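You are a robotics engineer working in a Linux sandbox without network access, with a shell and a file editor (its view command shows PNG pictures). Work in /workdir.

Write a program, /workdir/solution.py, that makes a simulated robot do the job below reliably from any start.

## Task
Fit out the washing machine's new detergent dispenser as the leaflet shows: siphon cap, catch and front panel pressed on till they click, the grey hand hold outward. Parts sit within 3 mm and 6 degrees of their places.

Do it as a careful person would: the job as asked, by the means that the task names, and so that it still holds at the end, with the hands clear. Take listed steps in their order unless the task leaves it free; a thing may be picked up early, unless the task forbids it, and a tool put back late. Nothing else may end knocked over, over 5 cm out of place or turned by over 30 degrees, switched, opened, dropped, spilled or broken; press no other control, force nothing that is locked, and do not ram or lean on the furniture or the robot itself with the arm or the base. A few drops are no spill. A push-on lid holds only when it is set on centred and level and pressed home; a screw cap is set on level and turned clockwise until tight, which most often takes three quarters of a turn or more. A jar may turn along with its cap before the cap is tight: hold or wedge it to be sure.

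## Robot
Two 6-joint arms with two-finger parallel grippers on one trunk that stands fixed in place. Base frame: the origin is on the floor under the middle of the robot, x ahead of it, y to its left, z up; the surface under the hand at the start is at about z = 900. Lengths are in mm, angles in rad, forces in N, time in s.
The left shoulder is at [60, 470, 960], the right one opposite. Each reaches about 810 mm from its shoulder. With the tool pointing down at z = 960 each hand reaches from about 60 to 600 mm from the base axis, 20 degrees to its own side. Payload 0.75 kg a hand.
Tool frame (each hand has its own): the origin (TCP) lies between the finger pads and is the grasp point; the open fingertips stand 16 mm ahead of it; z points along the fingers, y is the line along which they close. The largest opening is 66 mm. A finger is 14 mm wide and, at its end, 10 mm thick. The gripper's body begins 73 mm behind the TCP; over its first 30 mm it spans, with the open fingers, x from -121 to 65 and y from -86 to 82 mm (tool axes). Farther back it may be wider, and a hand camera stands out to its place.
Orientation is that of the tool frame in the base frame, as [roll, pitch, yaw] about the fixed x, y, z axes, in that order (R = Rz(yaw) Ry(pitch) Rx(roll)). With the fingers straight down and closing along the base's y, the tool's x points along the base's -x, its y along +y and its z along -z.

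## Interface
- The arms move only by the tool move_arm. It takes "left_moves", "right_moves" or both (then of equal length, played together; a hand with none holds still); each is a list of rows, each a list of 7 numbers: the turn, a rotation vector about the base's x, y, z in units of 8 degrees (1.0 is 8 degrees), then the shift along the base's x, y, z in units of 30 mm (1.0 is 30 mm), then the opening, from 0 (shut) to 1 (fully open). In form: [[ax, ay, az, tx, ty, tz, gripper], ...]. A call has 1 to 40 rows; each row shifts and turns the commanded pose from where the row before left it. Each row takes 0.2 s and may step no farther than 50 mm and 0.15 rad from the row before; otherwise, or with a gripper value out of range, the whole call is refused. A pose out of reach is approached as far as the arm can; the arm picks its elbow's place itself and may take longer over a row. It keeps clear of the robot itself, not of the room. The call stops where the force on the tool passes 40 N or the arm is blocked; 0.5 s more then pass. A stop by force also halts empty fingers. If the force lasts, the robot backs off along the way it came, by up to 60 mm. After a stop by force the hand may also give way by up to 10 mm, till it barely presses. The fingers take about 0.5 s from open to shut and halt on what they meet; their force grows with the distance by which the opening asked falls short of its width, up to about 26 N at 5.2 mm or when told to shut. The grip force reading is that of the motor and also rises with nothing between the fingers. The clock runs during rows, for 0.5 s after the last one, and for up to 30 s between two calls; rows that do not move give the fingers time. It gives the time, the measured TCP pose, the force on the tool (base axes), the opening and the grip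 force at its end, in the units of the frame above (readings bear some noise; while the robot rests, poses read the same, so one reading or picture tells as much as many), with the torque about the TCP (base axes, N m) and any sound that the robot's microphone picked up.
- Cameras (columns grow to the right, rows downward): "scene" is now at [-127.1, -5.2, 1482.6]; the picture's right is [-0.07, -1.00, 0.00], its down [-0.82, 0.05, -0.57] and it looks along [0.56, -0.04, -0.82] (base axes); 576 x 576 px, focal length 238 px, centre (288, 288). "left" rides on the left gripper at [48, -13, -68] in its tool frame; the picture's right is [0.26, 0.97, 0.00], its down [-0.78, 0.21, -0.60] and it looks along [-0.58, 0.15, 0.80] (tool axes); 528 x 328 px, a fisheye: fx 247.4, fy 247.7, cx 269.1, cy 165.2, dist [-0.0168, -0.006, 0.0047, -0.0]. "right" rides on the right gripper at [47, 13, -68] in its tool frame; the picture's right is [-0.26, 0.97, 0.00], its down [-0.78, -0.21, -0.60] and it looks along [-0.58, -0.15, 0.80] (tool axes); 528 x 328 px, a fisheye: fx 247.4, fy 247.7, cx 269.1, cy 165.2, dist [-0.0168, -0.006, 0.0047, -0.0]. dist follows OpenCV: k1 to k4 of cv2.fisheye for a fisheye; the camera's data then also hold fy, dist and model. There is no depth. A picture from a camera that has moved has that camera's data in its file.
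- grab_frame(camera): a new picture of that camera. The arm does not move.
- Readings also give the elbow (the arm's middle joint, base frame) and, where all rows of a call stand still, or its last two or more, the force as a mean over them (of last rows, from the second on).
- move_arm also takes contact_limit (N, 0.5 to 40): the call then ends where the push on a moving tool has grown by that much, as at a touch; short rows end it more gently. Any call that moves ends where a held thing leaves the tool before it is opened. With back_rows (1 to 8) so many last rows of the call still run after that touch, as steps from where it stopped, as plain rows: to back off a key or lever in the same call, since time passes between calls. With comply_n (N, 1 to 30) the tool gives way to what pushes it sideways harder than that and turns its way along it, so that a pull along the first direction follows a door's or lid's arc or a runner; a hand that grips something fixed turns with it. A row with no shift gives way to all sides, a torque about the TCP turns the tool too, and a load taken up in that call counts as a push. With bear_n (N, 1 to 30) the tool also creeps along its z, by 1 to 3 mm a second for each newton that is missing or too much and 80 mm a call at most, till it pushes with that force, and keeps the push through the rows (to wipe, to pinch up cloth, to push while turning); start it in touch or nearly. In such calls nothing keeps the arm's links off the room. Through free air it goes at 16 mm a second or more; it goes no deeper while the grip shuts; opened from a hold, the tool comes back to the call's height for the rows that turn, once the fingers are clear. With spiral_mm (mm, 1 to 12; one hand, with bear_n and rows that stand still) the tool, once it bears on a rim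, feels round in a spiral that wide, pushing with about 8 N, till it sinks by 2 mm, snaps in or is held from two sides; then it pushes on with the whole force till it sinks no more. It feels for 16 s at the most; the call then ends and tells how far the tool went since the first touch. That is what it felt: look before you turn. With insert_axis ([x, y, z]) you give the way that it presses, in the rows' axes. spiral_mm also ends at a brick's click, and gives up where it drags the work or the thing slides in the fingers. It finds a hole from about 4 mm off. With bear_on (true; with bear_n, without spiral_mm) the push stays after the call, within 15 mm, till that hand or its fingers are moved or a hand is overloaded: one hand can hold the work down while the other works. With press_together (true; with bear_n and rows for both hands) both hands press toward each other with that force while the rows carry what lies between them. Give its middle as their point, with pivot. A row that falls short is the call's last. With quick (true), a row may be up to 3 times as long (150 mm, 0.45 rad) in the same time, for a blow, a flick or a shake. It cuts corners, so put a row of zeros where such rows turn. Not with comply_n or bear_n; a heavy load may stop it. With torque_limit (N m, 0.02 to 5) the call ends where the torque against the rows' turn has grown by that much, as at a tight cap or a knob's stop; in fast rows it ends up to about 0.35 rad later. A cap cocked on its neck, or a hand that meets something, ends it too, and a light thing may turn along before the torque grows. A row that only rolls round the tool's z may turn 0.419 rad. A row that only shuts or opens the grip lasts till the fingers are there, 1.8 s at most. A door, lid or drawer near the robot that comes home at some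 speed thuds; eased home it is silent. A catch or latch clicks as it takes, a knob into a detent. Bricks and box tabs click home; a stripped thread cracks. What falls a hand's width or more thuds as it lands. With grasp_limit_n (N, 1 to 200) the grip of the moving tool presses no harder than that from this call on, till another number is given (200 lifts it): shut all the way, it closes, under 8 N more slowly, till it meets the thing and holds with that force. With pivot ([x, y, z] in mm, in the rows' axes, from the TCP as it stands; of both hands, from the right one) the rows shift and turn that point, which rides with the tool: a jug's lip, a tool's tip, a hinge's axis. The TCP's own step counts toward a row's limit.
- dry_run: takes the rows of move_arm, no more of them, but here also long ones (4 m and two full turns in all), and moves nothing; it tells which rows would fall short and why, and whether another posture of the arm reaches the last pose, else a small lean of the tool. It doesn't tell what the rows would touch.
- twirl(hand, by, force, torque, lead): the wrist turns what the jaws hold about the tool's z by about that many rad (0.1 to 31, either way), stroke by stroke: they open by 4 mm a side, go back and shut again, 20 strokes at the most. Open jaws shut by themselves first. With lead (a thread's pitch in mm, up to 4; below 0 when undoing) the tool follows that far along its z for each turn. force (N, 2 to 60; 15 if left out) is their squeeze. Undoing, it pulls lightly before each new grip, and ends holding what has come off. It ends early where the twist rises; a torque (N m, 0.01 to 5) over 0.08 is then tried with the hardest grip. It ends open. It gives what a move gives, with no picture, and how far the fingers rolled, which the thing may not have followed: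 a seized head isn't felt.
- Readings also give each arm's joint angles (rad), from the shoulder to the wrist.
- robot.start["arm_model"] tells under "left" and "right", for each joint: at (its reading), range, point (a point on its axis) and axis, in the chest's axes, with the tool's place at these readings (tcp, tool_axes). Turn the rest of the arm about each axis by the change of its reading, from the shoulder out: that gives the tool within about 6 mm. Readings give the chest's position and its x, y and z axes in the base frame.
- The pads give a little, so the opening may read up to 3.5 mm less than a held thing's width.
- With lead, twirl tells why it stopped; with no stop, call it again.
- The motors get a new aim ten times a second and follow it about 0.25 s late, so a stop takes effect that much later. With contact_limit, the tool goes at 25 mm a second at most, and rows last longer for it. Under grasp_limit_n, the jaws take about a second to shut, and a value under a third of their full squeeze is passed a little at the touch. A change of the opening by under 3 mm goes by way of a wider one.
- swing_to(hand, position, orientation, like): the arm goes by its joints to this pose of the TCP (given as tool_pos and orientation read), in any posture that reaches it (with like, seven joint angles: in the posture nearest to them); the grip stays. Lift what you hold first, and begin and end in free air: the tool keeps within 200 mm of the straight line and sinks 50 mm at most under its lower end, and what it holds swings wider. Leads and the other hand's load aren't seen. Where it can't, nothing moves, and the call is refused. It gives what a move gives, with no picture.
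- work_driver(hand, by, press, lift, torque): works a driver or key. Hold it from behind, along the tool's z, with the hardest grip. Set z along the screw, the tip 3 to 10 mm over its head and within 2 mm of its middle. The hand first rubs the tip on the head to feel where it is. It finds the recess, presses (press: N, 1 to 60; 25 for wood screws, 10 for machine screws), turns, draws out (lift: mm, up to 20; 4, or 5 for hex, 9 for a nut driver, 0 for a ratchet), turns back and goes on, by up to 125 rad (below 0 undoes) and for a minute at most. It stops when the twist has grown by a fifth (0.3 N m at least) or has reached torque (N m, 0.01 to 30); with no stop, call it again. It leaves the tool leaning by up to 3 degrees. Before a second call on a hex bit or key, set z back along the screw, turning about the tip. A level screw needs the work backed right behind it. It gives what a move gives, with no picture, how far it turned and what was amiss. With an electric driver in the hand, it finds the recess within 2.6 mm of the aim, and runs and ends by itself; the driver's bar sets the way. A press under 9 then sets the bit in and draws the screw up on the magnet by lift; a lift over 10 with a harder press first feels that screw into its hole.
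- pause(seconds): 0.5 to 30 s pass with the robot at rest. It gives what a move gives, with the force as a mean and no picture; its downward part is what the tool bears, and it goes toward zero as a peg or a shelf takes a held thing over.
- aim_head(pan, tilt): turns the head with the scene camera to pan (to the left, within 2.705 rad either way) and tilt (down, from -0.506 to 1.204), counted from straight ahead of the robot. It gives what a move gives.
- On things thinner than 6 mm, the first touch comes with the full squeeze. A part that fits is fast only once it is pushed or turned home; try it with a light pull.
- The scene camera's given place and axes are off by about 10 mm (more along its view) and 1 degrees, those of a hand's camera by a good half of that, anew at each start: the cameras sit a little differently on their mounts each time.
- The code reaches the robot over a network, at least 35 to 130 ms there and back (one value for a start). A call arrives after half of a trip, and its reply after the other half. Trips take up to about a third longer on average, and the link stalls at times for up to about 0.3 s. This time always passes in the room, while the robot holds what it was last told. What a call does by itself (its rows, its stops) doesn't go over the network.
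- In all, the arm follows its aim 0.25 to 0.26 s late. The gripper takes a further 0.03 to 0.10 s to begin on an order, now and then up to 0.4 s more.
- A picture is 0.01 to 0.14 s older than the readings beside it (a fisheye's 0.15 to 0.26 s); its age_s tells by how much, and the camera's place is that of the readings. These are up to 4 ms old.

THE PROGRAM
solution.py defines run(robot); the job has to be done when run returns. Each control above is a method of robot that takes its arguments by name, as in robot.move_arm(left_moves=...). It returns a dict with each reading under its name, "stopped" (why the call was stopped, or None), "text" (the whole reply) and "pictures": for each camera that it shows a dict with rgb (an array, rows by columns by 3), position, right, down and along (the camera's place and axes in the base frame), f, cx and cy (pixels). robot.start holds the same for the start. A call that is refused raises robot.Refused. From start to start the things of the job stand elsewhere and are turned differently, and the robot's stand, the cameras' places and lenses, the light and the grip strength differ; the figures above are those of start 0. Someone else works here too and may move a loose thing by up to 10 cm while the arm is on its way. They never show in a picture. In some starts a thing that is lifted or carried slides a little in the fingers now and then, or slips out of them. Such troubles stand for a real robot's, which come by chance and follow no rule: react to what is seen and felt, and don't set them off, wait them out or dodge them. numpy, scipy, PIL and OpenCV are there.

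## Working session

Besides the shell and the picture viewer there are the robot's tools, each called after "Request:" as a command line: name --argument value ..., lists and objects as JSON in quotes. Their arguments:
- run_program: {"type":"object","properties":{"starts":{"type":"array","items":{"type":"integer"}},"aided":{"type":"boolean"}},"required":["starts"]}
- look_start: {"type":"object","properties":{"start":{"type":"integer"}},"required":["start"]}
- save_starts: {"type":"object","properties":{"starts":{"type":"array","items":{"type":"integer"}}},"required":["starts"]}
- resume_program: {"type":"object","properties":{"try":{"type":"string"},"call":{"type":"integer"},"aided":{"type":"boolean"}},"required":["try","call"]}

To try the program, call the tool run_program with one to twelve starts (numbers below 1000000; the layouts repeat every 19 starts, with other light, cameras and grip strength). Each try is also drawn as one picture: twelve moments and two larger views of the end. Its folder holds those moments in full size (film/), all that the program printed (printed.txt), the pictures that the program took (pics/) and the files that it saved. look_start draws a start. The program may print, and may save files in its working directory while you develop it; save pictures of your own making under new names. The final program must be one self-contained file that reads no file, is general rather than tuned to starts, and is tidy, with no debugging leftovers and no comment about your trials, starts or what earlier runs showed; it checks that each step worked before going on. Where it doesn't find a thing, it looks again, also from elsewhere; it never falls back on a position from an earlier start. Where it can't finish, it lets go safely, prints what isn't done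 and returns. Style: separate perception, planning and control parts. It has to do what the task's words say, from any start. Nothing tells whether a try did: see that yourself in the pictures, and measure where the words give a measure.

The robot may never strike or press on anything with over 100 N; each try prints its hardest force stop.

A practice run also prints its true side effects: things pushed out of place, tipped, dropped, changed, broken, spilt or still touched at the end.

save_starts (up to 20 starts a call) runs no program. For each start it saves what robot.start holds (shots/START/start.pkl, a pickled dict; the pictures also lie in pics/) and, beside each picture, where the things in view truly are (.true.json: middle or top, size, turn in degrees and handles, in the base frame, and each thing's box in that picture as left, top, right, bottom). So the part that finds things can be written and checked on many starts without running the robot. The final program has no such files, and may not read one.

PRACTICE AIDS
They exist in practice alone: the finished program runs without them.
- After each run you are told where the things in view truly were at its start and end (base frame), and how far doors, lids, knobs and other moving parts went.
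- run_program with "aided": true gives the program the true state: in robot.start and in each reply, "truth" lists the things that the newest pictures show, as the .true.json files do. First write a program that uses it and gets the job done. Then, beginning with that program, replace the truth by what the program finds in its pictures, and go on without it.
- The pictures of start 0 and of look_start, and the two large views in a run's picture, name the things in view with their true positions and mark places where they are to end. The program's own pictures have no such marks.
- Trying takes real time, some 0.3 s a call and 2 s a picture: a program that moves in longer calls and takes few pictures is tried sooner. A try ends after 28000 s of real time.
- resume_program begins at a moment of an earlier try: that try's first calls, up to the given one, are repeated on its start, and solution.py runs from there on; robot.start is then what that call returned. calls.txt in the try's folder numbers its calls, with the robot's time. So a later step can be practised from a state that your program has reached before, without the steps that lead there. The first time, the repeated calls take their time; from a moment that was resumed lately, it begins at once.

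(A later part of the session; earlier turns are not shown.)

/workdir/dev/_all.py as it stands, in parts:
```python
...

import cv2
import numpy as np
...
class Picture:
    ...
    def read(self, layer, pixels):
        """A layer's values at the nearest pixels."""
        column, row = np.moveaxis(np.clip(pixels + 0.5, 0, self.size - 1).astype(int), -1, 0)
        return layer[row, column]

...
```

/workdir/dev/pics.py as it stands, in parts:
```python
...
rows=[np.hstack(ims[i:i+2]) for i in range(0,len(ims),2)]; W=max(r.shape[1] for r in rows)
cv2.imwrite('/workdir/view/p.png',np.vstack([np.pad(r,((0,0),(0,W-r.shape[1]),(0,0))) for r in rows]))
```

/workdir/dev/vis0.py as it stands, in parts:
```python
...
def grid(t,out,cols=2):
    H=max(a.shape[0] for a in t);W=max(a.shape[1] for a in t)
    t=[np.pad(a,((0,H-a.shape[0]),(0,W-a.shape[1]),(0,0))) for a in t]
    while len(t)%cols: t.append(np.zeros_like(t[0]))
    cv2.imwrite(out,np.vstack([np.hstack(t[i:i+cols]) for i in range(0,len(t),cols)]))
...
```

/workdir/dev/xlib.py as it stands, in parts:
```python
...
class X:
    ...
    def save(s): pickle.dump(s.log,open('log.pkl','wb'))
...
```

```bash
cd /workdir; cat src/h_task.py; grep -n "PAD\b" src/a_geometry.py src/b_robot.py | head
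```

```text
# =============================================================================
# Planning: grips and moves
# =============================================================================
# The dispenser stands where only one hand reaches it, and most parts where only the other
# does. So it is drawn along the counter to a bench: a place where the parts can be fitted.
# Parts that are in the way, or that can't be taken as they must be held, are set down
# elsewhere first. Costs are counted in such extra moves.
LEANS = np.array([0, 12, -12, 24, -24, 36, -36, 48, -48]) * DEG
HOVER = 32.0  # a hand comes straight down from this far over a grip
SLACK, RELEASE = 20.0, 10.0  # how much wider than a thing the fingers open, before and after
TOUCH_MARGIN, DRAG_MARGIN, ELBOW_ROOM = 5.0, 15.0, 40.0
DRAG_ERROR, MOST_DRAGS = 6.0, 8
UNREACHED = 6.0


@dataclass
class Move:
    """A hand takes a thing and brings it to a goal."""
    kind: Kind
    hand: str
    grip: np.ndarray  # the tool's pose in the thing's frame
    goal: np.ndarray  # the thing's pose on the counter, or in the dispenser's frame if it fits
    fits: bool = False


@functools.cache
def grips_on(kind):
    """Tool poses in a thing's frame, by grip and by its like turns, and a cost for each grip."""
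    tools, costs = [], []
    flips = (0,) if 180 in kind.turns else (0, 180)
    for (*point, closing), flip, lean in itertools.product(kind.holds, flips, LEANS):
        rotation = about(Z, (closing - 90 + flip) * DEG) @ about(Y, lean) @ DOWN
        tools.append(pose(rotation=about(Z, np.array(kind.turns) * DEG))
                     @ pose(point - rotation @ PAD, rotation))
        costs.append(0.3 * lean ** 2 + (kind is DISPENSER) * 0.002 * np.hypot(*point[:2]))
    return np.array(tools), np.array(costs)[:, None]


def strain(hand, tools, rise=HOVER):
    """The cost of working at tool poses and rise over them: high with the arm stretched."""
    joints = joints_for(hand, np.stack([tools, shifted(tools, rise * Z)]))
    room, elbow = room_in(joints).min(0), joints[..., 2].min(0)
    return np.where(room > 0.08, (0.62 / elbow) ** 5 + 0.01 / (room + 0.01), np.inf)


def grip_costs(kind, hand, places, rise=HOVER):
    """The cost of each grip and turn on a thing at each of some places."""
    tools, costs = grips_on(kind)
    total = np.full((len(places), *tools.shape[:2]), np.inf)
    near = length(places[:, :3, 3] - SHOULDER[hand]) < 700 + kind.shape.radius
    total[near] = costs + strain(hand, places[near, None, None] @ tools, rise)
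    return total


@functools.cache
def seat_hindrance(kind):
    """Infinite for the grips and turns with which a part can't be left in its seat."""
    tools = pose(kind.seat + kind.regrip * Z) @ grips_on(kind)[0]
    balls = carried(tools, hand_balls(kind.width + RELEASE))
    gaps = [gaps_to(DISPENSER, pose(), balls), balls[..., 2] - balls[..., 3] - 10]
    gaps += [gaps_to(part, pose(part.seat), balls) for part in PARTS[:PARTS.index(kind) + 1]]
    return np.where(np.min(gaps, axis=(0, -1)) > 2, 0, np.inf)


def places_on_counter(kind, edge, depth, ys, yaws):
    """A grid of places where a thing stands safely behind the counter's edge."""
    places = on_counter(*np.meshgrid(edge + np.arange(45, depth, 25), ys, np.array(yaws) * DEG))
    places = places.reshape(-1, 4, 4)
    return places[apply(places, kind.shape.corners)[..., 0].min(1) > edge + 12]


def slide(start, ends, count=13):
    """The poses on the way from a place on the counter to one or many others."""
    share = np.linspace(0, 1, count)
    x, y = (start[i, 3] + (ends[..., i, 3, None] - start[i, 3]) * share for i in (0, 1))
    return on_counter(x, y, yaw_of(start) + wrapped(yaw_of(ends) - yaw_of(start))[..., None] * share)


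def floor_gap(kind, places, points):
    """How far the nearest of some points stays from a thing's footprint at each place."""
    local = apply(inverse(places), points)[..., :2]
    return length(local - np.clip(local, *kind.shape.bounds[:, :2])).min(-1)


def footprint(kind, places):
    """Points all round a thing's footprint at one place or many."""
    low, high = kind.shape.bounds[:, :2]
    xs, ys = (np.linspace(a, b, 2 + int((b - a) / 25)) for a, b in zip(low, high))
    ring = [(x, y, 5) for x in xs for y in ys if x in xs[[0, -1]] or y in ys[[0, -1]]]
    return apply(places, ring)


class Planner:
    """Chooses the next move from where everything stands now."""

    def __init__(self, world, edge):
        self.world, self.edge = world, edge
        self.benches = places_on_counter(DISPENSER, edge, 200, range(-360, 300, 30), range(0, 360, 15))
        self.bench_seats = {}
        for kind, hand in itertools.product(PARTS, HANDS):
            astray = DRAG_ERROR * unit((self.benches[:, :3, 3] - SHOULDER[hand]) * (1, 1, 0))
            self.bench_seats[kind, hand] = self.seat_costs(
                kind, hand, shifted(self.benches, astray)).min(-1)
        self.spots, self.moved = {}, dict.fromkeys(KINDS, 0)
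        self.mishaps = {(kind, hand): np.zeros(grips_on(kind)[0].shape[:2])
                        for kind in KINDS for hand in HANDS}

    @staticmethod
    def seat_costs(kind, hand, benches):
        costs = grip_costs(kind, hand, benches @ pose(kind.seat), kind.entry + 15)
        return 2 * costs + seat_hindrance(kind)

    def _clear_seat_costs(self, kind, hand, bench):
        """The cost of each grip and turn at a part's seat, with the clutter round that bench."""
        tools = bench @ pose(kind.seat) @ grips_on(kind)[0]
        return self.seat_costs(kind, hand, bench[None])[0] + self._hindrance(
            None, hand, tools, kind.width + RELEASE, (DISPENSER, STAND, *PARTS))[0]

    def _detour(self, kind):
        """The cost of setting a part down on its way to its seat; it grows if that recurs."""
        return 1.2 + 0.5 * max(0, self.moved[kind] - 2)

    def next_move(self, counter, parts):
        """A move toward fitting these parts in turn, or None if there is none."""
        self.parts = parts
        self.obstacles = {hand: Obstacles(self.world, counter, hand, other_arm=False)
                          for hand in HANDS}
        self.takes = {(kind, hand): self._take_costs(kind, hand)
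                      for kind in (DISPENSER, *parts) for hand in HANDS}
        moves = (self._first_move(bench, drag) for bench, drag in self._best_benches())
        return next((move for move in itertools.islice(moves, 30) if move), None)

    def can_take(self, kind):
        return min(self.takes[kind, hand].min() for hand in HANDS) < np.inf

    def avoid(self, move):
        """Make a grip with which a move failed dearer, and a little that hand as well."""
        same = np.abs(grips_on(move.kind)[0] - move.grip).sum((-1, -2)) < 1e-6
        self.mishaps[move.kind, move.hand] += 0.05 + 0.2 * same

    # ---- Taking
    def _hindrance(self, kind, hand, tools, opening, without=()):
        """What other things cost a hand at these tool poses, and how near each comes."""
        balls = arm_balls(hand, joints_for(hand, tools), hand_balls(opening))
        gaps = self.obstacles[hand].gaps(balls)
        gaps = {other: gap for other, gap in gaps.items() if other not in without}
        cost = 0
        for other, gap in gaps.items():
            if other is kind or other == "counter":
                cost += np.where(gap < 2, np.inf, 0)
            else:
                cost += np.where(gap < TOUCH_MARGIN, 1.5 if other in self.parts else np.inf,
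                                 0.3 * ramp(-gap, -20, -TOUCH_MARGIN))
        return cost, gaps

    def _take_costs(self, kind, hand):
        """The cost of each grip and turn; a hand that holds something has only the one it has."""
        world, grips = self.world, grips_on(kind)[0]
        if world.things[kind].parent in HANDS or world.held_by(hand):
            apart = np.abs(grips @ world.local(kind) - np.eye(4))[..., :3, :3].sum((-1, -2))
            return np.where((apart == apart.min()) & (world.held_by(hand) is kind), 0, np.inf)
        place = world.place(kind)
        costs = grip_costs(kind, hand, place[None])[0] + self.mishaps[kind, hand]
        reached = np.isfinite(costs)
        costs[reached] += self._hindrance(kind, hand, place @ grips_on(kind)[0][reached],
                                          kind.width + SLACK)[0]
        return costs

    def _unless_blocked(self, move, keep_free, bench, waiting):
        """The move itself, or one that clears away a part that the hand would touch."""
        kind, tool = move.kind, self.world.place(move.kind) @ move.grip
        gaps = self._hindrance(kind, move.hand, tool, kind.width + SLACK, (kind,))[1]
        blockers = [other for other in self.parts if gaps.get(other, np.inf) < TOUCH_MARGIN]
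        if not blockers or self.world.held_by(move.hand):
            return move
        hand = carried(tool, hand_balls(kind.width + SLACK))[:, :3]
        keep_free = np.vstack([keep_free, hand[hand[:, 2] < COUNTER + 110]])
        return self._set_aside(blockers[0], keep_free, bench, (*waiting, kind))

    # ---- The bench
    def _outlook(self, kind, benches, seats):
        """What it will cost to fit a part at each bench, given the costs at its seat."""
        takes = {hand: self.takes[kind, hand].min(-1) for hand in HANDS}
        seat = apply(benches, kind.seat)
        options = [UNREACHED + length(seat - self.world.place(kind)[:3, 3]) / 200]
        for hand in HANDS:
            options.append((takes[hand] + seats[hand]).min(-1))
            if kind is not FLAP:
                take = min(takes[hand].min(), 1.3 + takes[OTHER[hand]].min())
                options.append(self._detour(kind) + take + seats[hand].min(-1))
        return np.min(options, axis=0)

    def _best_benches(self):
        """Benches with the drag that leads there (None: it stands there), the cheapest first."""
        here = self.world.place(DISPENSER)
        stay = sum(self._outlook(kind, here[None], {
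            hand: self._clear_seat_costs(kind, hand, here)[None].min(-1) for hand in HANDS})[0]
            for kind in self.parts)
        costs = sum(self._outlook(kind, self.benches, {
            hand: self.bench_seats[kind, hand] for hand in HANDS}) for kind in self.parts)
        far = (length(self.benches[:, :3, 3] - here[:3, 3])
               + 150 * np.abs(wrapped(yaw_of(self.benches) - yaw_of(here))))
        worth = (far > 3 * DRAG_ERROR) & (self.moved[DISPENSER] < MOST_DRAGS)
        costs += np.where(worth, 0.8 + 0.3 * self.moved[DISPENSER] + 0.001 * far, np.inf)
        for kind, gap in self._swept(self.benches).items():
            costs += np.where(gap < 0, 1.1 if kind in self.parts else np.inf,
                              0.3 * ramp(-gap, -20, 0))
        checked = [(stay, here, None)]
        for index in np.argsort(costs):
            while checked and checked[0][0] <= costs[index]:
                yield checked.pop(0)[1:]
            if costs[index] == np.inf:
                return
            cost, drag = self._drag(self.benches[index])
            if drag:
                checked.append((costs[index] + cost, drag.goal, drag))
                checked.sort(key=lambda option: option[0])

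    def _swept(self, benches):
        """The room to spare between each obstacle and the dispenser on its way to benches."""
        obstacles, ways = self.obstacles["left"], slide(self.world.place(DISPENSER), benches)
        ring = footprint(DISPENSER, ways)
        gaps = {kind: floor_gap(DISPENSER, ways, footprint(kind, obstacles.things[kind]))
                for kind in (STAND, *self.parts) if self.world.things[kind].parent is None}
        gaps["clutter"] = obstacles.counter.distance(ring).min(-1)
        gaps["edge"] = ring[..., 0].min(-1) - self.edge + 25
        margins = np.linspace(0, 4 * DRAG_MARGIN, ways.shape[-3])
        return {obstacle: (gap - np.minimum(np.maximum(gap[..., :1] - 3, margins),
                                            DRAG_MARGIN))[..., 1:].min(-1)
                for obstacle, gap in gaps.items()}

    def _drag(self, bench):
        """The cost of the best grip for drawing the dispenser to a bench, and that move."""
        best, grips = (np.inf, None), grips_on(DISPENSER)[0][:, 0]
        way = slide(self.world.place(DISPENSER), bench, 7)
        for hand in HANDS:
            costs = self.takes[DISPENSER, hand][:, 0].copy()
            usable = np.isfinite(costs)
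            costs[usable] += strain(hand, bench @ grips[usable])
            for index in np.argsort(costs)[:6]:
                if costs[index] >= best[0]:
                    break
                tools = way @ grips[index]
                cost = costs[index] + strain(hand, tools[1:-1], 0).max() / 2 + self._hindrance(
                    None, hand, tools, DISPENSER.width + SLACK, (DISPENSER, *PARTS))[0].max()
                if cost < best[0] and np.abs(np.diff(joints_for(hand, tools)[:, 5])).max() < 2:
                    best = cost, Move(DISPENSER, hand, grips[index], bench)
        return best

    def _first_move(self, bench, drag):
        way = slide(self.world.place(DISPENSER), bench)
        keep_free = footprint(DISPENSER, way).reshape(-1, 3)
        if drag is None:
            return self._toward_seat(self.parts[0], keep_free, bench)
        blockers = [kind for kind, gap in self._swept(bench).items() if gap < 0]
        if not blockers:
            return self._unless_blocked(drag, keep_free, bench, ())
        moves = (self._set_aside(kind, keep_free, bench) for kind in blockers)
        return next((move for move in moves if move), None)

    # ---- The parts
    def _toward_seat(self, kind, keep_free, bench):
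        """Fit a part, or else set it down where it can be taken as its seat needs."""
        best, grips = (np.inf, None), grips_on(kind)[0]
        for hand in HANDS:
            seats, takes = self._clear_seat_costs(kind, hand, bench), self.takes[kind, hand]
            costs = takes[:, :, None] + seats[:, None]
            grip, taken, left = np.unravel_index(costs.argmin(), costs.shape)
            if costs.min() < best[0]:
                goal = pose(kind.seat) @ grips[grip, left] @ inverse(grips[grip, taken])
                best = costs.min(), Move(kind, hand, grips[grip, taken], goal, fits=True)
        if best[0] > 1.5:
            under = min(best[0] - self._detour(kind), UNREACHED)
            move = self._set_aside(kind, keep_free, bench, under=under)
            if move:
                return move
        return best[1] and self._unless_blocked(best[1], keep_free, bench, ())

    def _spots(self, kind):
        """Places to set a part down, and the cost of each hand's grips there."""
        if kind not in self.spots:
            spots = places_on_counter(kind, self.edge, 280, range(-780, 400, 30),
                                      range(0, 360 // len(kind.turns), 30))
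            self.spots[kind] = spots, {hand: grip_costs(kind, hand, spots) for hand in HANDS}
        return self.spots[kind]

    def _set_aside(self, kind, keep_free, bench, waiting=(), under=np.inf):
        """A move of a part to a free place from which it is cheap to fit, or None."""
        if kind in waiting or kind is FLAP:  # the flap can't stand without its stand
            return None
        (spots, grip_cost), grips = self._spots(kind), grips_on(kind)[0]
        obstacles = self.obstacles["left"]
        later = np.min([(grip_cost[hand].min(-1)
                         + self._clear_seat_costs(kind, hand, bench).min(-1)).min(-1)
                        for hand in HANDS], axis=0)
        taken = np.vstack([keep_free] + [footprint(other, place) for other, place
                                         in obstacles.things.items() if other is not kind])
        room = np.minimum(floor_gap(kind, spots, taken),
                          obstacles.counter.distance(footprint(kind, spots)).min(-1))
        room[floor_gap(DISPENSER, bench, spots[:, None, :3, 3]) < 1] = 0
        costs = np.minimum(later, UNREACHED) + np.where(room < 25, np.inf, ramp(-room, -ELBOW_ROOM, -25))
        costs += 0.001 * length(spots[:, :3, 3] - self.world.place(kind)[:3, 3])
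        costs = np.array([costs[:, None] + self.takes[kind, hand].min(-1) + grip_cost[hand].min(-1)
                          for hand in HANDS])
        for index in np.argsort(costs, axis=None)[:200]:
            side, spot, grip = np.unravel_index(index, costs.shape)
            if not costs[side, spot, grip] < under:
                break
            hand = HANDS[side]
            tool = spots[spot] @ grips[grip, grip_cost[hand][spot, grip].argmin()]
            if self._hindrance(None, hand, tool, kind.width + SLACK, (kind,))[0] < 1:
                held = grips[grip, self.takes[kind, hand][grip].argmin()]
                move = Move(kind, hand, held, tool @ inverse(held))
                return self._unless_blocked(move, keep_free, bench, waiting)
        return None


src/b_robot.py:13:PAD = np.array([2.0, 0.0, 9.0])  # where the fingers hold, in the tool frame
```

```bash
cd /workdir; cat src/b_robot.py; cat dev/harness.py 2>/dev/null | head -120; ls dev
```

```text
# =============================================================================
# Geometry: the robot
# =============================================================================
HANDS = ("left", "right")
OTHER = {"left": "right", "right": "left"}
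SHOULDER = {"left": np.array([60.0, 470.0, 960.0]), "right": np.array([60.0, -470.0, 960.0])}
UPPER_ARM, FOREARM, HAND_LENGTH = np.array([60.0, 0.0, 300.0]), 300.0, 200.0
JOINT_LOW = np.array([-1.6, -1.2, 0.50, -1.5, 0.30, -2.85])
JOINT_HIGH = np.array([1.6, 1.15, 2.85, 1.5, 2.10, 2.85])
FULLY_OPEN = 66.0
DOWN = np.diag([-1.0, 1.0, -1.0])
TIP_X = 2.7  # the middle of the fingertips, along the tool's x
PAD = np.array([2.0, 0.0, 9.0])  # where the fingers hold, in the tool frame


def chain(hand, joints):
    """Tool pose, elbow and wrist for one set of joint angles or for many."""
    q = np.moveaxis(np.asarray(joints, float), -1, 0)
    swing = about(Z, q[0])
    elbow = SHOULDER[hand] + swing @ about(Y, q[1]) @ UPPER_ARM
    forearm = swing @ about(Y, q[1] + q[2])
    wrist = elbow + forearm[..., 2] * FOREARM
    rotation = forearm @ about(Z, q[3]) @ about(Y, q[4]) @ about(Z, q[5])
    return pose(wrist + rotation[..., 2] * HAND_LENGTH, rotation), elbow, wrist


def tool_at(hand, joints):
    return chain(hand, joints)[0]


def joints_for(hand, tool):
    """Elbow-up joint angles; for a pose out of reach the arm comes out straight."""
    wrist = tool[..., :3, 3] - tool[..., :3, 2] * HAND_LENGTH - SHOULDER[hand]
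    upper, kink = length(UPPER_ARM), np.arctan2(UPPER_ARM[0], UPPER_ARM[2])
    cosine = (length(wrist) ** 2 - upper ** 2 - FOREARM ** 2) / (2 * upper * FOREARM)
    bend = np.arccos(np.clip(cosine, -1, 1))
    swing = np.arctan2(wrist[..., 1], wrist[..., 0])
    pitch = (np.arctan2(length(wrist[..., :2]), wrist[..., 2])
             - np.arctan2(FOREARM * np.sin(bend), upper + FOREARM * np.cos(bend)))
    rest = about(Y, -pitch - bend) @ about(Z, -swing) @ tool[..., :3, :3]
    return np.stack([swing, pitch - kink, bend + kink,
                     np.arctan2(rest[..., 1, 2], rest[..., 0, 2]),
                     np.arccos(np.clip(rest[..., 2, 2], -1, 1)),
                     np.arctan2(rest[..., 2, 1], -rest[..., 2, 0])], -1)


def room_in(joints):
    """How far the joint nearest to the end of its working range is from it."""
    return np.minimum(joints - JOINT_LOW, JOINT_HIGH - joints).min(-1)


def jacobian(hand, joints):
    tools = tool_at(hand, joints + 1e-5 * np.eye(7, 6, -1))
    return np.array([step_between(tools[0], tool) for tool in tools[1:]]).T / 1e-5


def nod_step(hand, tool, rise):
    """The change of the joint angles by which the shoulder alone raises the tool so much."""
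    return np.eye(6)[1] * rise / jacobian(hand, joints_for(hand, tool))[2, 1]


def _finger_hulls():
    """One finger, with y counted outward from its pad."""
    wedge = [(x, y, 16) for x in (-4.85, 4.85) for y in (0, 2.3)]
    wedge += [(17, 5.4, -40), (16.3, 25, -39), (-26, 5.9, -45), (-26, 22, -45)]
    root = [(x, y, z) for x, z in ((17, -39), (-26, -44), (-33, -66), (17, -76), (-33, -76))
            for y in (0.097 * (16 - z), 27)]
    knuckle = [(14.5 + 10.5 * np.cos(a), y, 10.5 * np.sin(a) - 52)
               for a in np.arange(12) * np.pi / 6 for y in (6, 26.5)]
    return [Hull(np.array(points) + TIP_X * X) for points in (wedge, root, knuckle)]


FINGER = _finger_hulls()
HAND_BODY = Shape([(-45, 32, -88, 88, -108, -75, 0), (-123, -30, -30, 30, -130, -90, 0)],
                  [(0, 0, 42, -240, -100, 0)], spacing=20)


def hand_hides(points, eye, opening, margin, body=True):
    """Which points a hand hides from an eye, all in its tool frame."""
    eye = eye + 0 * points
    hidden = HAND_BODY.crosses(points, eye, margin) if body else np.zeros(len(points), bool)
    for side, hull in itertools.product((-1, 1), FINGER):
        ends = [a * (1, side, 1) - opening / 2 * Y for a in (points, eye)]
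        hidden |= hull.crosses(*ends, margin)
    return hidden


def finger_edges(opening):
    """The outlines of both fingers that their own camera sees."""
    rows = []
    for side in (-1, 1):
        corners = np.array([(4.85, 0, 16), (-4.85, 0, 16), (-26.06, 5.75, -45),
                            (4.85, 2.3, 16), (13.3, 19.09, -24.5)])
        corners = (corners + (TIP_X, opening / 2, 0)) * (1, side, 1)
        for a, b, inward, count in ((0, 1, -Z, 10), (3, 4, -side * Y, 40), (1, 2, X, 40)):
            share = (np.arange(count)[:, None] + 0.5) / count
            along = corners[b] - corners[a]
            rows.append((corners[a] + share * along, unit(along) + 0 * share, inward + 0 * share,
                         np.ones(count, bool), np.zeros(count, bool)))
    return Edges(*(np.concatenate(column) for column in zip(*rows)))


def hand_balls(opening):
    """Balls (x, y, z, radius) that fill a hand, in its tool frame."""
    balls = []
    for z, radius in ((11, 5), (3, 5), (-5, 6), (-14, 7), (-26, 9), (-40, 12), (-58, 14)):
        front, back = max(7, 4.85 + 0.22 * (16 - z)), min(-7, -4.85 - 0.35 * (16 - z))
        y = opening / 2 + max(radius, 2.3 + 0.41 * (16 - max(z, -42)) - radius * 0.9)
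        balls += [(x + TIP_X, side * y, z, radius) for side in (-1, 1)
                  for x in np.linspace(back + radius, front - radius, 2)]
    balls += [(x, y, -92, 22) for x in (-24, 12) for y in np.linspace(-68, 68, 5)]
    balls += [(46, 0, -90, 22), (-62, 0, -108, 28), (-98, 0, -108, 28)]
    balls += [(0, 0, z, 44) for z in (-135, -170, -205)]
    return np.array(balls, float)


def carried(frame, balls):
    """Balls (x, y, z, radius) carried by one frame or by many."""
    middles = apply(frame, balls[:, :3])
    return np.concatenate([middles, balls[:, 3:] + 0 * middles[..., :1]], -1)


def arm_balls(hand, joints, tool_balls):
    """Balls that fill an arm and what its tool carries, for each set of joint angles."""
    tool, elbow, wrist = chain(hand, joints)
    links = np.stack([a + (b - a) * share for a, b in ((SHOULDER[hand], elbow), (elbow, wrist))
                      for share in (0.3, 0.45, 0.6, 0.8, 1.0)], -2)
    links = np.concatenate([links, np.full(links.shape[:-1] + (1,), 42.0)], -1)
    return np.concatenate([carried(tool, tool_balls), links], -2)



# ---- dev harness
import pickle,time,traceback,json
np.set_printoptions(suppress=True,precision=1,linewidth=190)
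class Recorder:
    def __init__(s,robot):
        s.robot=robot; s.Refused=robot.Refused; s.start=robot.start; s.log=[('start',{},s.slim(robot.start))]; s.truth={t['name']:t for t in robot.start.get('truth',[])}; s.last=robot.start; s.n=0; s.fresh=[]
    def slim(s,r):
        r=dict(r)
        if 'pictures' in r: r['pictures']={c:{**p,'rgb':cv2.imencode('.png',p['rgb'],[cv2.IMWRITE_PNG_COMPRESSION,1])[1]} for c,p in r['pictures'].items()}
        return r
    def note(s,name,r):
        if name=='grab_frame': s.fresh=r.get('truth',[]); s.moved(); s.truth.update({t['name']:t for t in s.fresh})
        else:
            s.last=r; extra=[l for l in r['text'].split('\n') if not l.startswith(('time_s','left_','right_','chest','head pan','stops so far','left joints allow','right joints allow'))]
            if extra or r['stopped']: say('!!',extra)
    def moved(s):
        for t in s.fresh:
            o=s.truth.get(t['name'])
            if o and 'centre' in t and not (WORLD and any(TN[k] in t['name'] and (th.parent is not None or k in TOUCHED) for k,th in WORLD[0].things.items())):
                d=np.array(t['centre'])-o['centre']; dy=wrapped((t.get('yaw',0)-o.get('yaw',0))*DEG)/DEG
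                if length(d)>5 or abs(dy)>8 and 'siphon' not in t['name']: say('!! TRUTH',t['name'],'moved',d,round(dy),'to',np.array(t['centre']))
        for k in list(TOUCHED):
            if tr_of(s.fresh,k): TOUCHED.discard(k)
    def __getattr__(s,name):
        def call(**k):
            r=getattr(s.robot,name)(**k); s.log.append((name,k,s.slim(r))); s.n+=1; s.note(name,r)
            return r
        return call
WORLD=[]; TOUCHED=set(); REC=None; OUT=None; EVENTS=[]; PICS=None
def say(*a):
    text=' '.join(' '.join(str(x).split()) for x in a).replace('[ ','[')
    if DEPTH[0]==0 and not text.startswith('!!'): EVENTS.append((REC.n,'say',[text],{}))
    print(f"[{REC.n} t={REC.last['time_s']:.0f}]",text,file=OUT,flush=True)
DEPTH=[0]
def _enc(a):
    if isinstance(a,Kind): return ('K',a.name)
    if isinstance(a,Picture): return ('P',a.name,a.n)
    if isinstance(a,dict) and ('rgb' in a or 'time_s' in a): return ('R',)
    if isinstance(a,dict): return ('D',[(_enc(k),v) for k,v in a.items()])
    return ('V',a)
def _hook():
    track0=World.track
    def track(self,picture,kind,*a,**k):
        m0=World._match; got=[]; A0=self.things[kind].anchor
        def m(self,*a,**k): r=m0(self,*a,**k); got.append(r); return r
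        World._match=m
        try: ok=track0(self,picture,kind,*a,**k)
        finally: World._match=m0
        g,pr,sl,ma=got[-1] if got else (inverse(self.camera(picture.name))@self.tool(self.things[kind].parent)@A0,0,0,self.last)
        e=tr_err(self,REC.fresh,kind) if REC.fresh else None
        if e is not None and kind is not DISPENSER and self.things[kind].parent is not None and tr_of(REC.fresh,DISPENSER) and length((self.place(kind)-self.place(DISPENSER))[:2,3])<150: e=f'{e} rel {e-tr_err(self,REC.fresh,DISPENSER)}'
        say(f'see {picture.name[0]} {kind.name[:5]} {"ok" if ok else "NO"} q={ma.quality:.2f} s={ma.surprise:.0f} n={ma.count} d={length(ma.place[:3,3]):.0f}',*([] if e is None else ['err',e]),*(['step',step_between(g,ma.place)*K6] if ma.surprise>8 or self.things[kind].anchor is not A0 else []))
        if PICS is not None: PICS(self,picture,kind,ma)
        return ok
    World.track=track
    def wrap(name):
        f=getattr(World,name)
        def g(self,*a,**k):
            if DEPTH[0]==0: EVENTS.append((REC.n,name,[_enc(x) for x in a],k))
            DEPTH[0]+=1
            try: r=f(self,*a,**k)
            finally: DEPTH[0]-=1
            if name=='develop': r.n=REC.n
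            if name=='__init__': WORLD.append(self)
            if name=='detach': TOUCHED.add(a[0])
            return r
        setattr(World,name,g)
    for name in ('__init__','feel','develop','track','locate','find','put','attach','detach','loosen','adjust_scene','seat','forget','has_pivoted'):
        if hasattr(World,name): wrap(name)
def run(robot):
    global REC,OUT
    OUT=open('log.txt','w'); REC=Recorder(robot); _hook(); t=time.process_time()
    try: job(REC)
    except Exception: print(''.join(traceback.format_exc().split('\n')[-8:])[-500:]); traceback.print_exc(file=OUT)
    print('cpu',round(time.process_time()-t))
    pickle.dump(REC.log,open('log.pkl','wb')); pickle.dump(EVENTS,open('events.pkl','wb'))
_all.py
ba.py
ba2.py
bench.sh
build.py
c1.py
calls.py
core.py
counters
crop.py
d1.py
d2.py
d3.py
d4.py
dfit.pkl
disp_ba2.pkl
disp_views.pkl
f1.py
f2.py
f3.py
g1.py
g10.py
g11.py
g12.py
g13.py
g14.py
g2.py
g3.py
g4.py
g5.py
g6.py
g7.py
g8.py
g9.py
geo0.py
harness.py
jam.py
job1.py
job1r.py
job2r.py
job3.py
job4.py
job5.py
job6.py
job7.py
job8.py
job9.py
k1.py
k2.py
m1.py
m2.py
m3.py
m4.py
m5.py
m6.py
maps.py
mkc.py
mkc2.py
p1.py
p2.py
p3.py
par.sh
parts.py
pics.py
poses.pkl
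rel.py
replay.py
runs1.txt
s1.py
scenes
scn.py
sheet.py
slides.py
st.py
summ.py
sv.py
t1.py
t2.py
tab.py
tools.py
v1.py
vis0.py
xlib.py
xparts.py
z1.py
```

```bash
cd /workdir; cat dev/jam.py; ls runs/031_start62/pics | head -5; ls runs/031_start62/pics | wc -l; grep -n "dispenser" runs/031_start62/log.txt | grep MOVE | head -3
```

```text
"""jam.py RUN kind: believed offsets at each try, last true errors"""
import re,sys,numpy as np
L=open(f'/workdir/runs/{sys.argv[1]}/log.txt').read().split('\n'); k=sys.argv[2]; last=''; prev=0; al=''
for l in L:
    m=re.match(r'\[(\d+) t=\d+\] (.*)',l)
    if not m: continue
    c,t=int(m.group(1)),m.group(2)
    if t.startswith('see') and t.split()[2].startswith(k[:4]): last=' '.join(t.split()[3:5])+' rel '+(t.split('rel')[1] if 'rel' in t else '')
    if t.startswith('see') and 'dispe' in t: dq=t.split()[4]
    if t.startswith('aligned'): al=' '.join(t.split('[')[1].split(']')[0].split()[:3])
    if re.match(f'(JAM|IN) {k}',t): print(c,f'+{c-prev}',t.split()[0],'al',al,'->',t[t.index('['):t.index(']')+1],last,'disp',dq); prev=c
    if t.startswith(('MOVE '+k,'SEATED '+k)): print(c,t[:90])
000_left.json
000_left.png
000_right.json
000_right.png
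000_scene.json
5720
29:[35 t=86] MOVE dispenser left  [455.6 -30. ] 90 lean 24
```

```bash
cd /workdir; cat > dev/jam2.py <<'E'
"""jam2.py kind RUN_start...: true offset (base axes) at each try vs. height"""
import re,sys,numpy as np,glob
import matplotlib; matplotlib.use('Agg'); import matplotlib.pyplot as plt
k=sys.argv[1]; rows=[]
num=lambda s:np.array([float(x) for x in s.split()])
for d in sys.argv[2:]:
  for f in sorted(glob.glob(f'/workdir/runs/{d}/log.txt')):
    rel=None; yaw=None
    for l in open(f):
        m=re.match(r'\[(\d+) t=\d+\] (.*)',l)
        if not m: continue
        t=m.group(2)
        if t.startswith('MOVE dispenser'): yaw=float(t.split(']')[1].split()[0])
        if t.startswith('see') and t.split()[2].startswith(k[:4]) and 'rel [' in t: rel=num(t.split('rel [')[1].split(']')[0])
        if re.match(f'(JAM|IN) {k}',t) and rel is not None and yaw is not None:
            e=num(t.split('[')[1].split(']')[0]); a=np.radians(yaw); R=np.array([[np.cos(a),np.sin(a)],[-np.sin(a),np.cos(a)]])
            r=R@rel[:2]
            rows.append((*(e[:2]-r),e[2],e[2]-rel[2],t[0]=='I',*e[:2],*r,int(f.split('start')[1].split('/')[0])))
rows=np.array(rows); np.save('/tmp/jam.npy',rows); print(len(rows))
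fig,ax=plt.subplots(1,3,figsize=(15,5))
s=ax[0].scatter(rows[:,0],rows[:,1],c=rows[:,3],s=14,cmap='jet'); plt.colorbar(s); ax[0].set_title('true offset, true height'); ax[0].grid()
ax[1].hist(rows[:,3],40); ax[1].set_title('true height'); ax[2].hist(rows[:,2],40); ax[2].set_title('believed height')
plt.tight_layout(); plt.savefig('/workdir/view/p.png',dpi=70)
E
python3 -c "import matplotlib" && python3 dev/jam2.py catch 031_start62
```

```text
Traceback (most recent call last):
  File "<string>", line 1, in <module>
    import matplotlib
ModuleNotFoundError: No module named 'matplotlib'
```

```bash
cd /workdir; python3 - <<'E'
s=open('dev/jam2.py').read()
s=s.replace("import matplotlib; matplotlib.use('Agg'); import matplotlib.pyplot as plt","import cv2")
s=s[:s.index('fig,ax')]+'''
im=np.full((600,600,3),255,np.uint8)
for g in range(-5,6):
    c=(0,0,0) if g==0 else (220,220,220); cv2.line(im,(300+55*g,0),(300+55*g,600),c); cv2.line(im,(0,300+55*g),(600,300+55*g),c)
lo,hi=np.percentile(rows[:,3],[2,98])
for r in rows[np.argsort(-rows[:,3])]:
    c=cv2.applyColorMap(np.uint8([[np.clip((r[3]-lo)/(hi-lo),0,1)*255]]),cv2.COLORMAP_JET)[0,0]
    cv2.circle(im,(int(300+55*r[0]),int(300-55*r[1])),5,tuple(int(x) for x in c),-1)
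cv2.imwrite('/workdir/view/p.png',im); print('colour range',lo,hi)
for n,c in (('true',3),('believed',2)):
    h,b=np.histogram(rows[:,c],np.arange(int(rows[:,c].min()),rows[:,c].max()+1,0.5)); print(n,' '.join(f'{x:g}:{y}' for x,y in zip(b,h) if y))
print('rel err mean',rows[:,7:9].mean(0),'sd',rows[:,7:9].std(0))
'''
open('dev/jam2.py','w').write(s)
E
python3 dev/jam2.py catch 031_start62
```

```text
706
colour range 6.2 11.8
true 5.5:5 6:32 6.5:70 7:30 7.5:10 8:8 8.5:27 9:62 9.5:127 10:117 10.5:96 11:82 11.5:34 12:6
believed 5:5 5.5:62 6:56 6.5:18 7:10 7.5:8 8:29 8.5:89 9:151 9.5:114 10:70 10.5:77 11:15 11.5:2
rel err mean [-0.70949008  1.79490085] sd [0.48924179 0.64582078]
```

View /workdir/view/p.png

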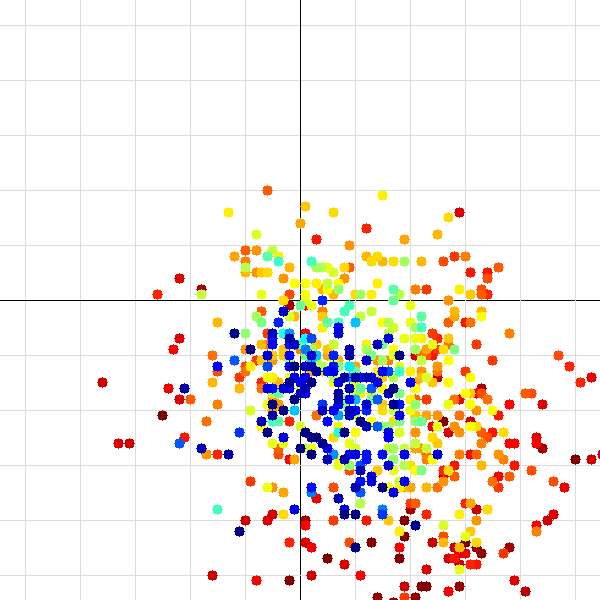

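```bash
cd /workdir; for k in flap siphon cover catch front; do echo "== $k"; cat runs/020_start*/log.txt runs/031_start{54,55,57,59,60,63,64}/log.txt | grep -h "\(IN\|JAM\) $k" | sed 's/^[^]]*\] \(IN\|JAM\) [a-z ]* \[\([^]]*\)\].*/\1 \2/' | awk '{printf "%s%s\n", $4, ($1=="IN"?"*":"")}' | sort -n | tr '\n' ' '; echo; done; grep -h pivot runs/031_start*/log.txt | cut -c1-100 | awk '{print}' | head -50
```

```text
== flap
29.4* 32.8* 33.2* 33.3* 33.6* 33.9* 34.* 34.1* 34.2* 34.4* 34.4* 34.5* 34.6* 34.8* 34.8* 35.9* 35.9* 36.2 36.2 36.2 36.3 36.6 36.6 36.9 37.1 37.6 38.1 38.4 38.8 38.8 38.9 38.9 39.1 39.1 39.1 39.1 39.1 39.3 39.4 39.6 39.6 39.7 39.8 39.8 39.9 39.9 40.2 40.2 40.3 40.3 40.3 40.3 40.4 40.4 40.4 40.4 40.5 40.5 40.6 40.6 40.6 40.6 40.6 40.7 40.7 40.7 40.8 40.8 40.8 40.8 40.8 40.8 40.9 40.9 40.9 40.9 40.9 40.9 40.9 41. 41. 41. 41.1 41.2 41.2 41.3 41.3 41.4 41.8 
== siphon
19.3* 21.2* 21.3* 22.3* 22.4* 22.8* 23.1* 23.2* 23.3* 23.3* 23.3* 23.7* 23.9* 23.9* 24.1* 24.2* 24.6* 24.7 24.8 25.3 26. 26.1 26.2 26.4 26.5 26.8 26.9 27. 27. 27.1 27.1 27.1 27.1 27.4 27.4 27.5 27.6 27.6 27.8 27.8 27.8 28. 28.1 28.2 28.3 28.3 28.4 28.6 28.6 28.8 29.1 29.2 29.2 29.9 30.2 30.6 30.7 30.7 30.7 30.8 30.9 31.1 31.1 31.2 
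== cover
1.5* 1.6* 2.3* 2.5* 2.7* 3.4* 3.4* 3.6* 3.7* 4.* 4.4* 4.6* 4.7* 4.9* 5.3* 5.7* 6.1* 6.2 6.3 6.5 7.3 7.7 10. 11.2 11.5 12. 12.1 12.4 
== catch
1.6* 2.2* 2.4* 2.6* 2.9* 2.9* 3.* 3.2* 3.5* 3.5* 3.5* 3.7* 3.9* 4.* 4.2* 4.7* 5.* 5.2 5.2 5.6 5.9 6.5 6.6 6.6 6.8 6.9 7.1 7.2 7.5 7.7 7.8 8. 8. 8.1 8.2 8.2 8.2 8.2 8.3 8.3 8.3 8.4 8.4 8.4 8.5 8.5 8.5 8.5 8.5 8.5 8.6 8.6 8.6 8.6 8.7 8.7 8.8 8.8 8.8 8.9 8.9 8.9 8.9 9. 9. 9.1 9.1 9.1 9.1 9.1 9.2 9.2 9.2 9.2 9.3 9.5 9.5 9.5 9.6 9.7 9.8 9.8 9.8 9.9 10. 10.1 10.1 10.5 10.8 
== front
19.8* 19.9* 20.* 20.4* 20.5* 20.6* 21.1* 21.2* 21.4* 21.6* 22.1* 22.1* 22.7* 23.* 23.5* 23.6* 23.8 24.2 24.3 24.7 24.8 25. 25.3 25.4 25.4 25.5 25.8 25.8 26.2 26.5 26.5 26.5 26.8 26.8 26.8 26.8 26.8 26.9 26.9 27. 27. 27. 27. 27.1 27.1 27.2 27.2 27.2 27.3 27.3 27.3 27.3 27.4 27.4 27.5 27.5 27.5 27.6 27.6 27.6 27.6 27.7 27.7 27.7 27.8 27.8 27.9 28. 28.1 28.2 28.5 28.6 29.1 29.1 29.5 30.5 30.6 30.7 30.8 31.8 31.8 32.1 32.2 32.5 32.6 32.7 
[121 t=207] pivot flap True 0.74 [0.2 -0. -0.1 0.1 0.1 -0. ]
[158 t=256] pivot siphon cap True 0.78 [-0. -0.1 0. 0.1 0.1 -0. ]
[186 t=290] pivot cover True 0.85 [0.1 -0.1 0.4 -0.1 -1.1 -0.1]
[310 t=422] pivot catch True 0.66 [0.1 -0.1 -0.2 0.1 -0.2 0.1]
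[356 t=481] pivot front panel True 0.65 [0.1 0. -0.1 0.1 0.1 0. ]
[127 t=193] pivot flap True 0.86 [0.1 -0. -0. 0.1 0.1 0.1]
[153 t=230] pivot siphon cap True 0.8 [0. -0. 0. 0. 0.1 -0. ]
[186 t=272] pivot cover True 0.82 [0. -0.2 0.6 -0.1 -0.9 -0.3]
[250 t=352] pivot catch True 0.84 [0.1 0.1 -0.1 -0.1 0.1 0.2]
[290 t=402] pivot front panel True 0.84 [0.1 -0.1 -0. 0.1 0. 0. ]
[95 t=172] pivot flap True 0.83 [0.1 0.1 0.1 -0.1 0.1 0.1]
[126 t=218] pivot siphon cap True 0.48 [0. -0.1 0.1 0.2 -0.1 -0. ]
[164 t=262] pivot cover True 0.75 [-0.9 -0.1 0.4 -0.1 -0. 0.2]
[196 t=298] pivot catch True 0.78 [-0. -0.2 0. 0.5 -0. -0.1]
[245 t=359] pivot front panel True 0.8 [0.1 -0. 0.2 -0.1 0.1 0. ]
[100 t=191] pivot flap True 0.72 [-0.1 0. -0.1 -0. -0.2 0. ]
[127 t=230] pivot siphon cap True 0.76 [-0. -0. -0. 0.1 -0.1 -0. ]
[152 t=263] pivot cover True 0.69 [-0.1 0. 0.2 -0.5 -0.8 -0.5]
[188 t=306] pivot catch True 0.83 [0.1 -0.1 -0.1 0.3 0.1 0.1]
[290 t=364] pivot flap True 0.77 [-0.1 -0. 0.1 0. -0. -0. ]
[323 t=403] pivot siphon cap True 0.82 [0. -0. -0. -0. -0. 0.]
[367 t=457] pivot cover True 0.86 [0.1 0.2 -0. -0.5 0.2 -0.2]
[418 t=510] pivot catch True 0.87 [0.1 -0. -0.1 0.1 0.1 0.1]
[505 t=612] pivot front panel True 0.85 [-0. 0.1 0. -0. 0. -0. ]
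[78 t=163] pivot flap True 0.83 [0.1 0. -0.2 0. 0.1 0.1]
[102 t=204] pivot siphon cap True 0.71 [-1.3 -0.5 1.4 0.2 -0.9 -0.3]
[138 t=257] pivot cover True 0.87 [-0. -0. 0.1 0.2 0.1 -0.2]
[165 t=239] pivot flap True 0.76 [-0. -0.2 -0.2 0.2 -0.1 0.1]
[473 t=548] pivot siphon cap True 0.72 [-0. 0.1 -0. -0.1 -0.1 -0. ]
[500 t=587] pivot cover True 0.89 [-0. 0. 0.2 -0.1 -0.5 -0.3]
[581 t=675] pivot catch True 0.86 [0. -0.1 -0. 0.2 -0. -0. ]
[624 t=730] pivot front panel True 0.82 [0. -0. -0.1 0. -0.1 -0. ]
[133 t=206] pivot flap True 0.83 [-0. 0. 0. -0. -0. -0.]
[181 t=266] pivot siphon cap True 0.8 [0. 0. -0. -0.1 0.1 0. ]
[220 t=312] pivot cover True 0.8 [-0.2 0.1 0.1 -0.2 0. 0. ]
[259 t=359] pivot catch True 0.84 [0.1 0. -0.1 0. 0.1 -0.1]
[363 t=491] pivot front panel True 0.79 [0. -0. 0. -0. -0. 0.]
```

```bash
cd /workdir; awk '/MOVE front panel right fits/{c++} c==1' runs/031_start59/log.txt | cut -c1-260 | head -24; cat dev/calls.py; python3 dev/calls.py 031_start59 front 200-212 2>&1 | cut -c1-250; python3 dev/slides.py 031 2>&1 | cut -c1-200 | head -30
```

```text
[193 t=313] MOVE front panel right fits [-108. 0.] 0 lean 0
[196 t=320] see r front ok q=0.93 s=1 n=145 d=199 err [5.3 -4.4 -0.2 -0.1]
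[198 t=321] see r front ok q=0.90 s=1 n=142 d=149 err [5.4 -4.4 -0.2 -0.1]
[204 t=327] see r front ok q=0.87 s=2 n=141 d=120 err [5.2 -4.3 -0.2 -0.1]
[205 t=329] closed 25.7 21.6
[207 t=331] see r front ok q=0.82 s=2 n=141 d=119 err [4.2 -3.9 0.2 -0.1]
[208 t=334] !! ['stopped in row 8 (right hand): the held thing left the tool; the commanded pose is now the measured one']
[210 t=336] SETBACK the front panel has slipped out
[212 t=340] !! TRUTH dispenser front panel moved [9. 11. -53.] 3 to [367. -437. 911.]
[212 t=340] see s front NO q=0.42 s=1 n=75 d=879 err [-7.8 -0.6 22.9 -7.8]
[220 t=359] see s front NO q=0.42 s=1 n=75 d=879 err [-8.2 -1. 22.9 -7.8]
[222 t=364] see r front ok q=0.54 s=7 n=178 d=205 err [-29. 1. 22.9 179.5]
[222 t=364] see s front NO q=0.38 s=1 n=60 d=865 err [-29. 1. 22.9 179.5]
import pickle,numpy as np,sys
np.set_printoptions(suppress=True,precision=1,linewidth=200)
L=pickle.load(open(f'/workdir/runs/{sys.argv[1]}/log.pkl','rb'))
for rg in sys.argv[3:]:
  a,b=map(int,rg.split('-'))
  for i in range(a,b+1):
    n,k,r=L[i]
    if n=='move_arm':
        h='right' if 'right_moves' in k else 'left'
        rows=np.array(k[h+'_moves'])
        print(i,h[0],len(rows),'t',r['time_s'],rows[:,3:6].sum(0)*30,round(rows[-1,6],2),np.array(r[h+'_tool_pos']),np.array(r[h+'_contact_force']),r[h+'_opening'],r[h+'_gripper_force'],[l[:90] for l in r['text'].split('\n') if l.startswith(('heard','stopped'))])
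    else: print(i,n,[(t['centre'],t.get('yaw'),t.get('tilt')) for t in r.get('truth',[]) if sys.argv[2] in t['name']])
  print()
200 r 3 t 324.0 [ -0.2  -0.2 -19.2] 0.7 [ 359.6 -447.9  954.4] [ 2.  -0.6  8. ] 46.3 0.1 []
201 r 2 t 325.1 [ 0.7 -0.3  0.1] 0.7 [ 359.8 -447.6  952.6] [ 2.4 -0.9  6.1] 46.3 0.0 []
202 r 2 t 326.2 [ 2.8 -0.4  3.6] 0.7 [ 359.6 -447.6  952.6] [-10.7  -0.6  -4.3] 46.3 0.0 []
203 r 2 t 327.2 [ 1.2 -0.2  0.8] 0.7 [ 361.1 -447.5  953.8] [-13.3  -2.   -4.5] 46.3 0.1 []
204 grab_frame [([359.0, -448.0, 934.0], 60.0, 0)]
205 r 3 t 329.1 [0. 0. 0.] 0.0 [ 361.6 -447.6  953.9] [ 0.3 -1.1  4.1] 25.7 21.6 []
206 r 7 t 331.1 [-0.5  1.  41.4] 0.0 [ 359.6 -447.2  984.1] [  1.1   0.2 -11.3] 25.7 21.3 []
207 grab_frame [([358.0, -448.0, 964.0], 60.0, 0)]
208 r 13 t 333.7 [ 10.3 249.4  29.6] 0.0 [ 394.8 -328.1 1008.6] [16.8  6.5  3.7] 0.0 14.5 ['stopped in row 8 (right hand): the held thing left the tool; the commanded pose is now the']
209 r 3 t 335.2 [0. 0. 0.] 0.55 [ 394.4 -331.4 1007.9] [15.9  7.9  4.7] 36.1 0.1 []
210 r 3 t 336.4 [-3.7 -3.9 -2.7] 0.55 [ 391.4 -334.1 1005.8] [13.1  5.2  0.7] 36.1 0.2 []
211 r 13 t 339.8 [-236.  -165.9  115.7] 0.55 [ 156.1 -504.5 1132.8] [ 8.2 -1.4 10. ] 36.1 0.0 []
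212 grab_frame [([367.0, -437.0, 911.0], 63.0, 80)]

031_start54 10 139:cap4/5
031_start55 8 
031_start57 8 45:cap4/5 116:cap4/6 143^cover4/4
031_start59 7 87:flap5/5 146:cover4/4 173:catch5/6
031_start60 8 
031_start63 9 
031_start64 8 
```

```bash
cd /workdir; for s in 54 57; do grep -h -B6 -A3 "left the tool\|slipped out" runs/029_start$s/log.txt | cut -c1-260 | head -14; echo; done; grep -l "left the tool\|slipped out" runs/*/log.txt
```

```text
[553 t=794] see r front ok q=0.72 s=0 n=127 d=162 err [0.8 0.8 -0.2 0.1]
[557 t=799] see r front ok q=0.69 s=0 n=115 d=131 err [0.7 0.5 -0.1 -0.1]
[558 t=800] closed 25.1 32.3
[560 t=803] see r front NO q=0.23 s=12 n=74 d=130 err [1.8 2.4 25.7 -0.3] step [1.5 1.5 -0. -1.7 -0.9 0.5]
[561 t=805] SETBACK the front panel is not where it was
[561 t=805] MOVE front panel right  [533. -390.] 150 lean 12
[564 t=810] SETBACK the front panel has slipped out
[566 t=814] !! TRUTH dispenser front panel moved [-27. -30. -2.] 3 to [535. -392. 934.]
[566 t=814] see s front ok q=0.92 s=0 n=46 d=985 err [0.8 -0.4 -0.1 -0.4]
[568 t=820] see r front ok q=0.81 s=3 n=172 d=214 err [1.5 2.9 -0.1 0.4]
--
[651 t=921] MOVE front panel right  [533. -390.] 150 lean 12
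[654 t=925] see r front ok q=0.88 s=1 n=127 d=193 err [4.8 -0.3 -0.1 0.5]
[656 t=926] see r front ok q=0.87 s=1 n=161 d=154 err [4.8 0. -0.1 0.6]

[10 t=54] MOVE front panel right  [503. -420.] -30 lean 0
[14 t=70] see r front ok q=0.81 s=1 n=130 d=214 err [1.4 -10.3 -0.1 -1.4]
[16 t=72] see r front ok q=0.81 s=0 n=128 d=173 err [1.5 -10.2 -0.1 -1.4]
[20 t=76] see r front ok q=0.75 s=1 n=124 d=143 err [1.6 -10.1 -0.1 -1.4]
[21 t=77] closed 25.1 32.5
[23 t=80] see r front ok q=0.79 s=2 n=84 d=143 err [1.2 -9.3 -0.2 -0.8]
[24 t=85] !! ['stopped in row 16 (right hand): the held thing left the tool; the commanded pose is now the measured one']
[25 t=86] SETBACK the front panel has slipped out
[27 t=90] !! TRUTH dispenser front panel moved [72. -89. -28.] 70 to [415. -210. 934.]
[27 t=90] see s front ok q=0.92 s=0 n=62 d=815 err [18.8 15.5 -0.2 1.4]
[29 t=98] see r front ok q=0.83 s=2 n=162 d=213 err [-0.6 -8.9 -0.2 -1.5]

runs/029_start54/log.txt
runs/029_start57/log.txt
runs/031_start59/log.txt
```

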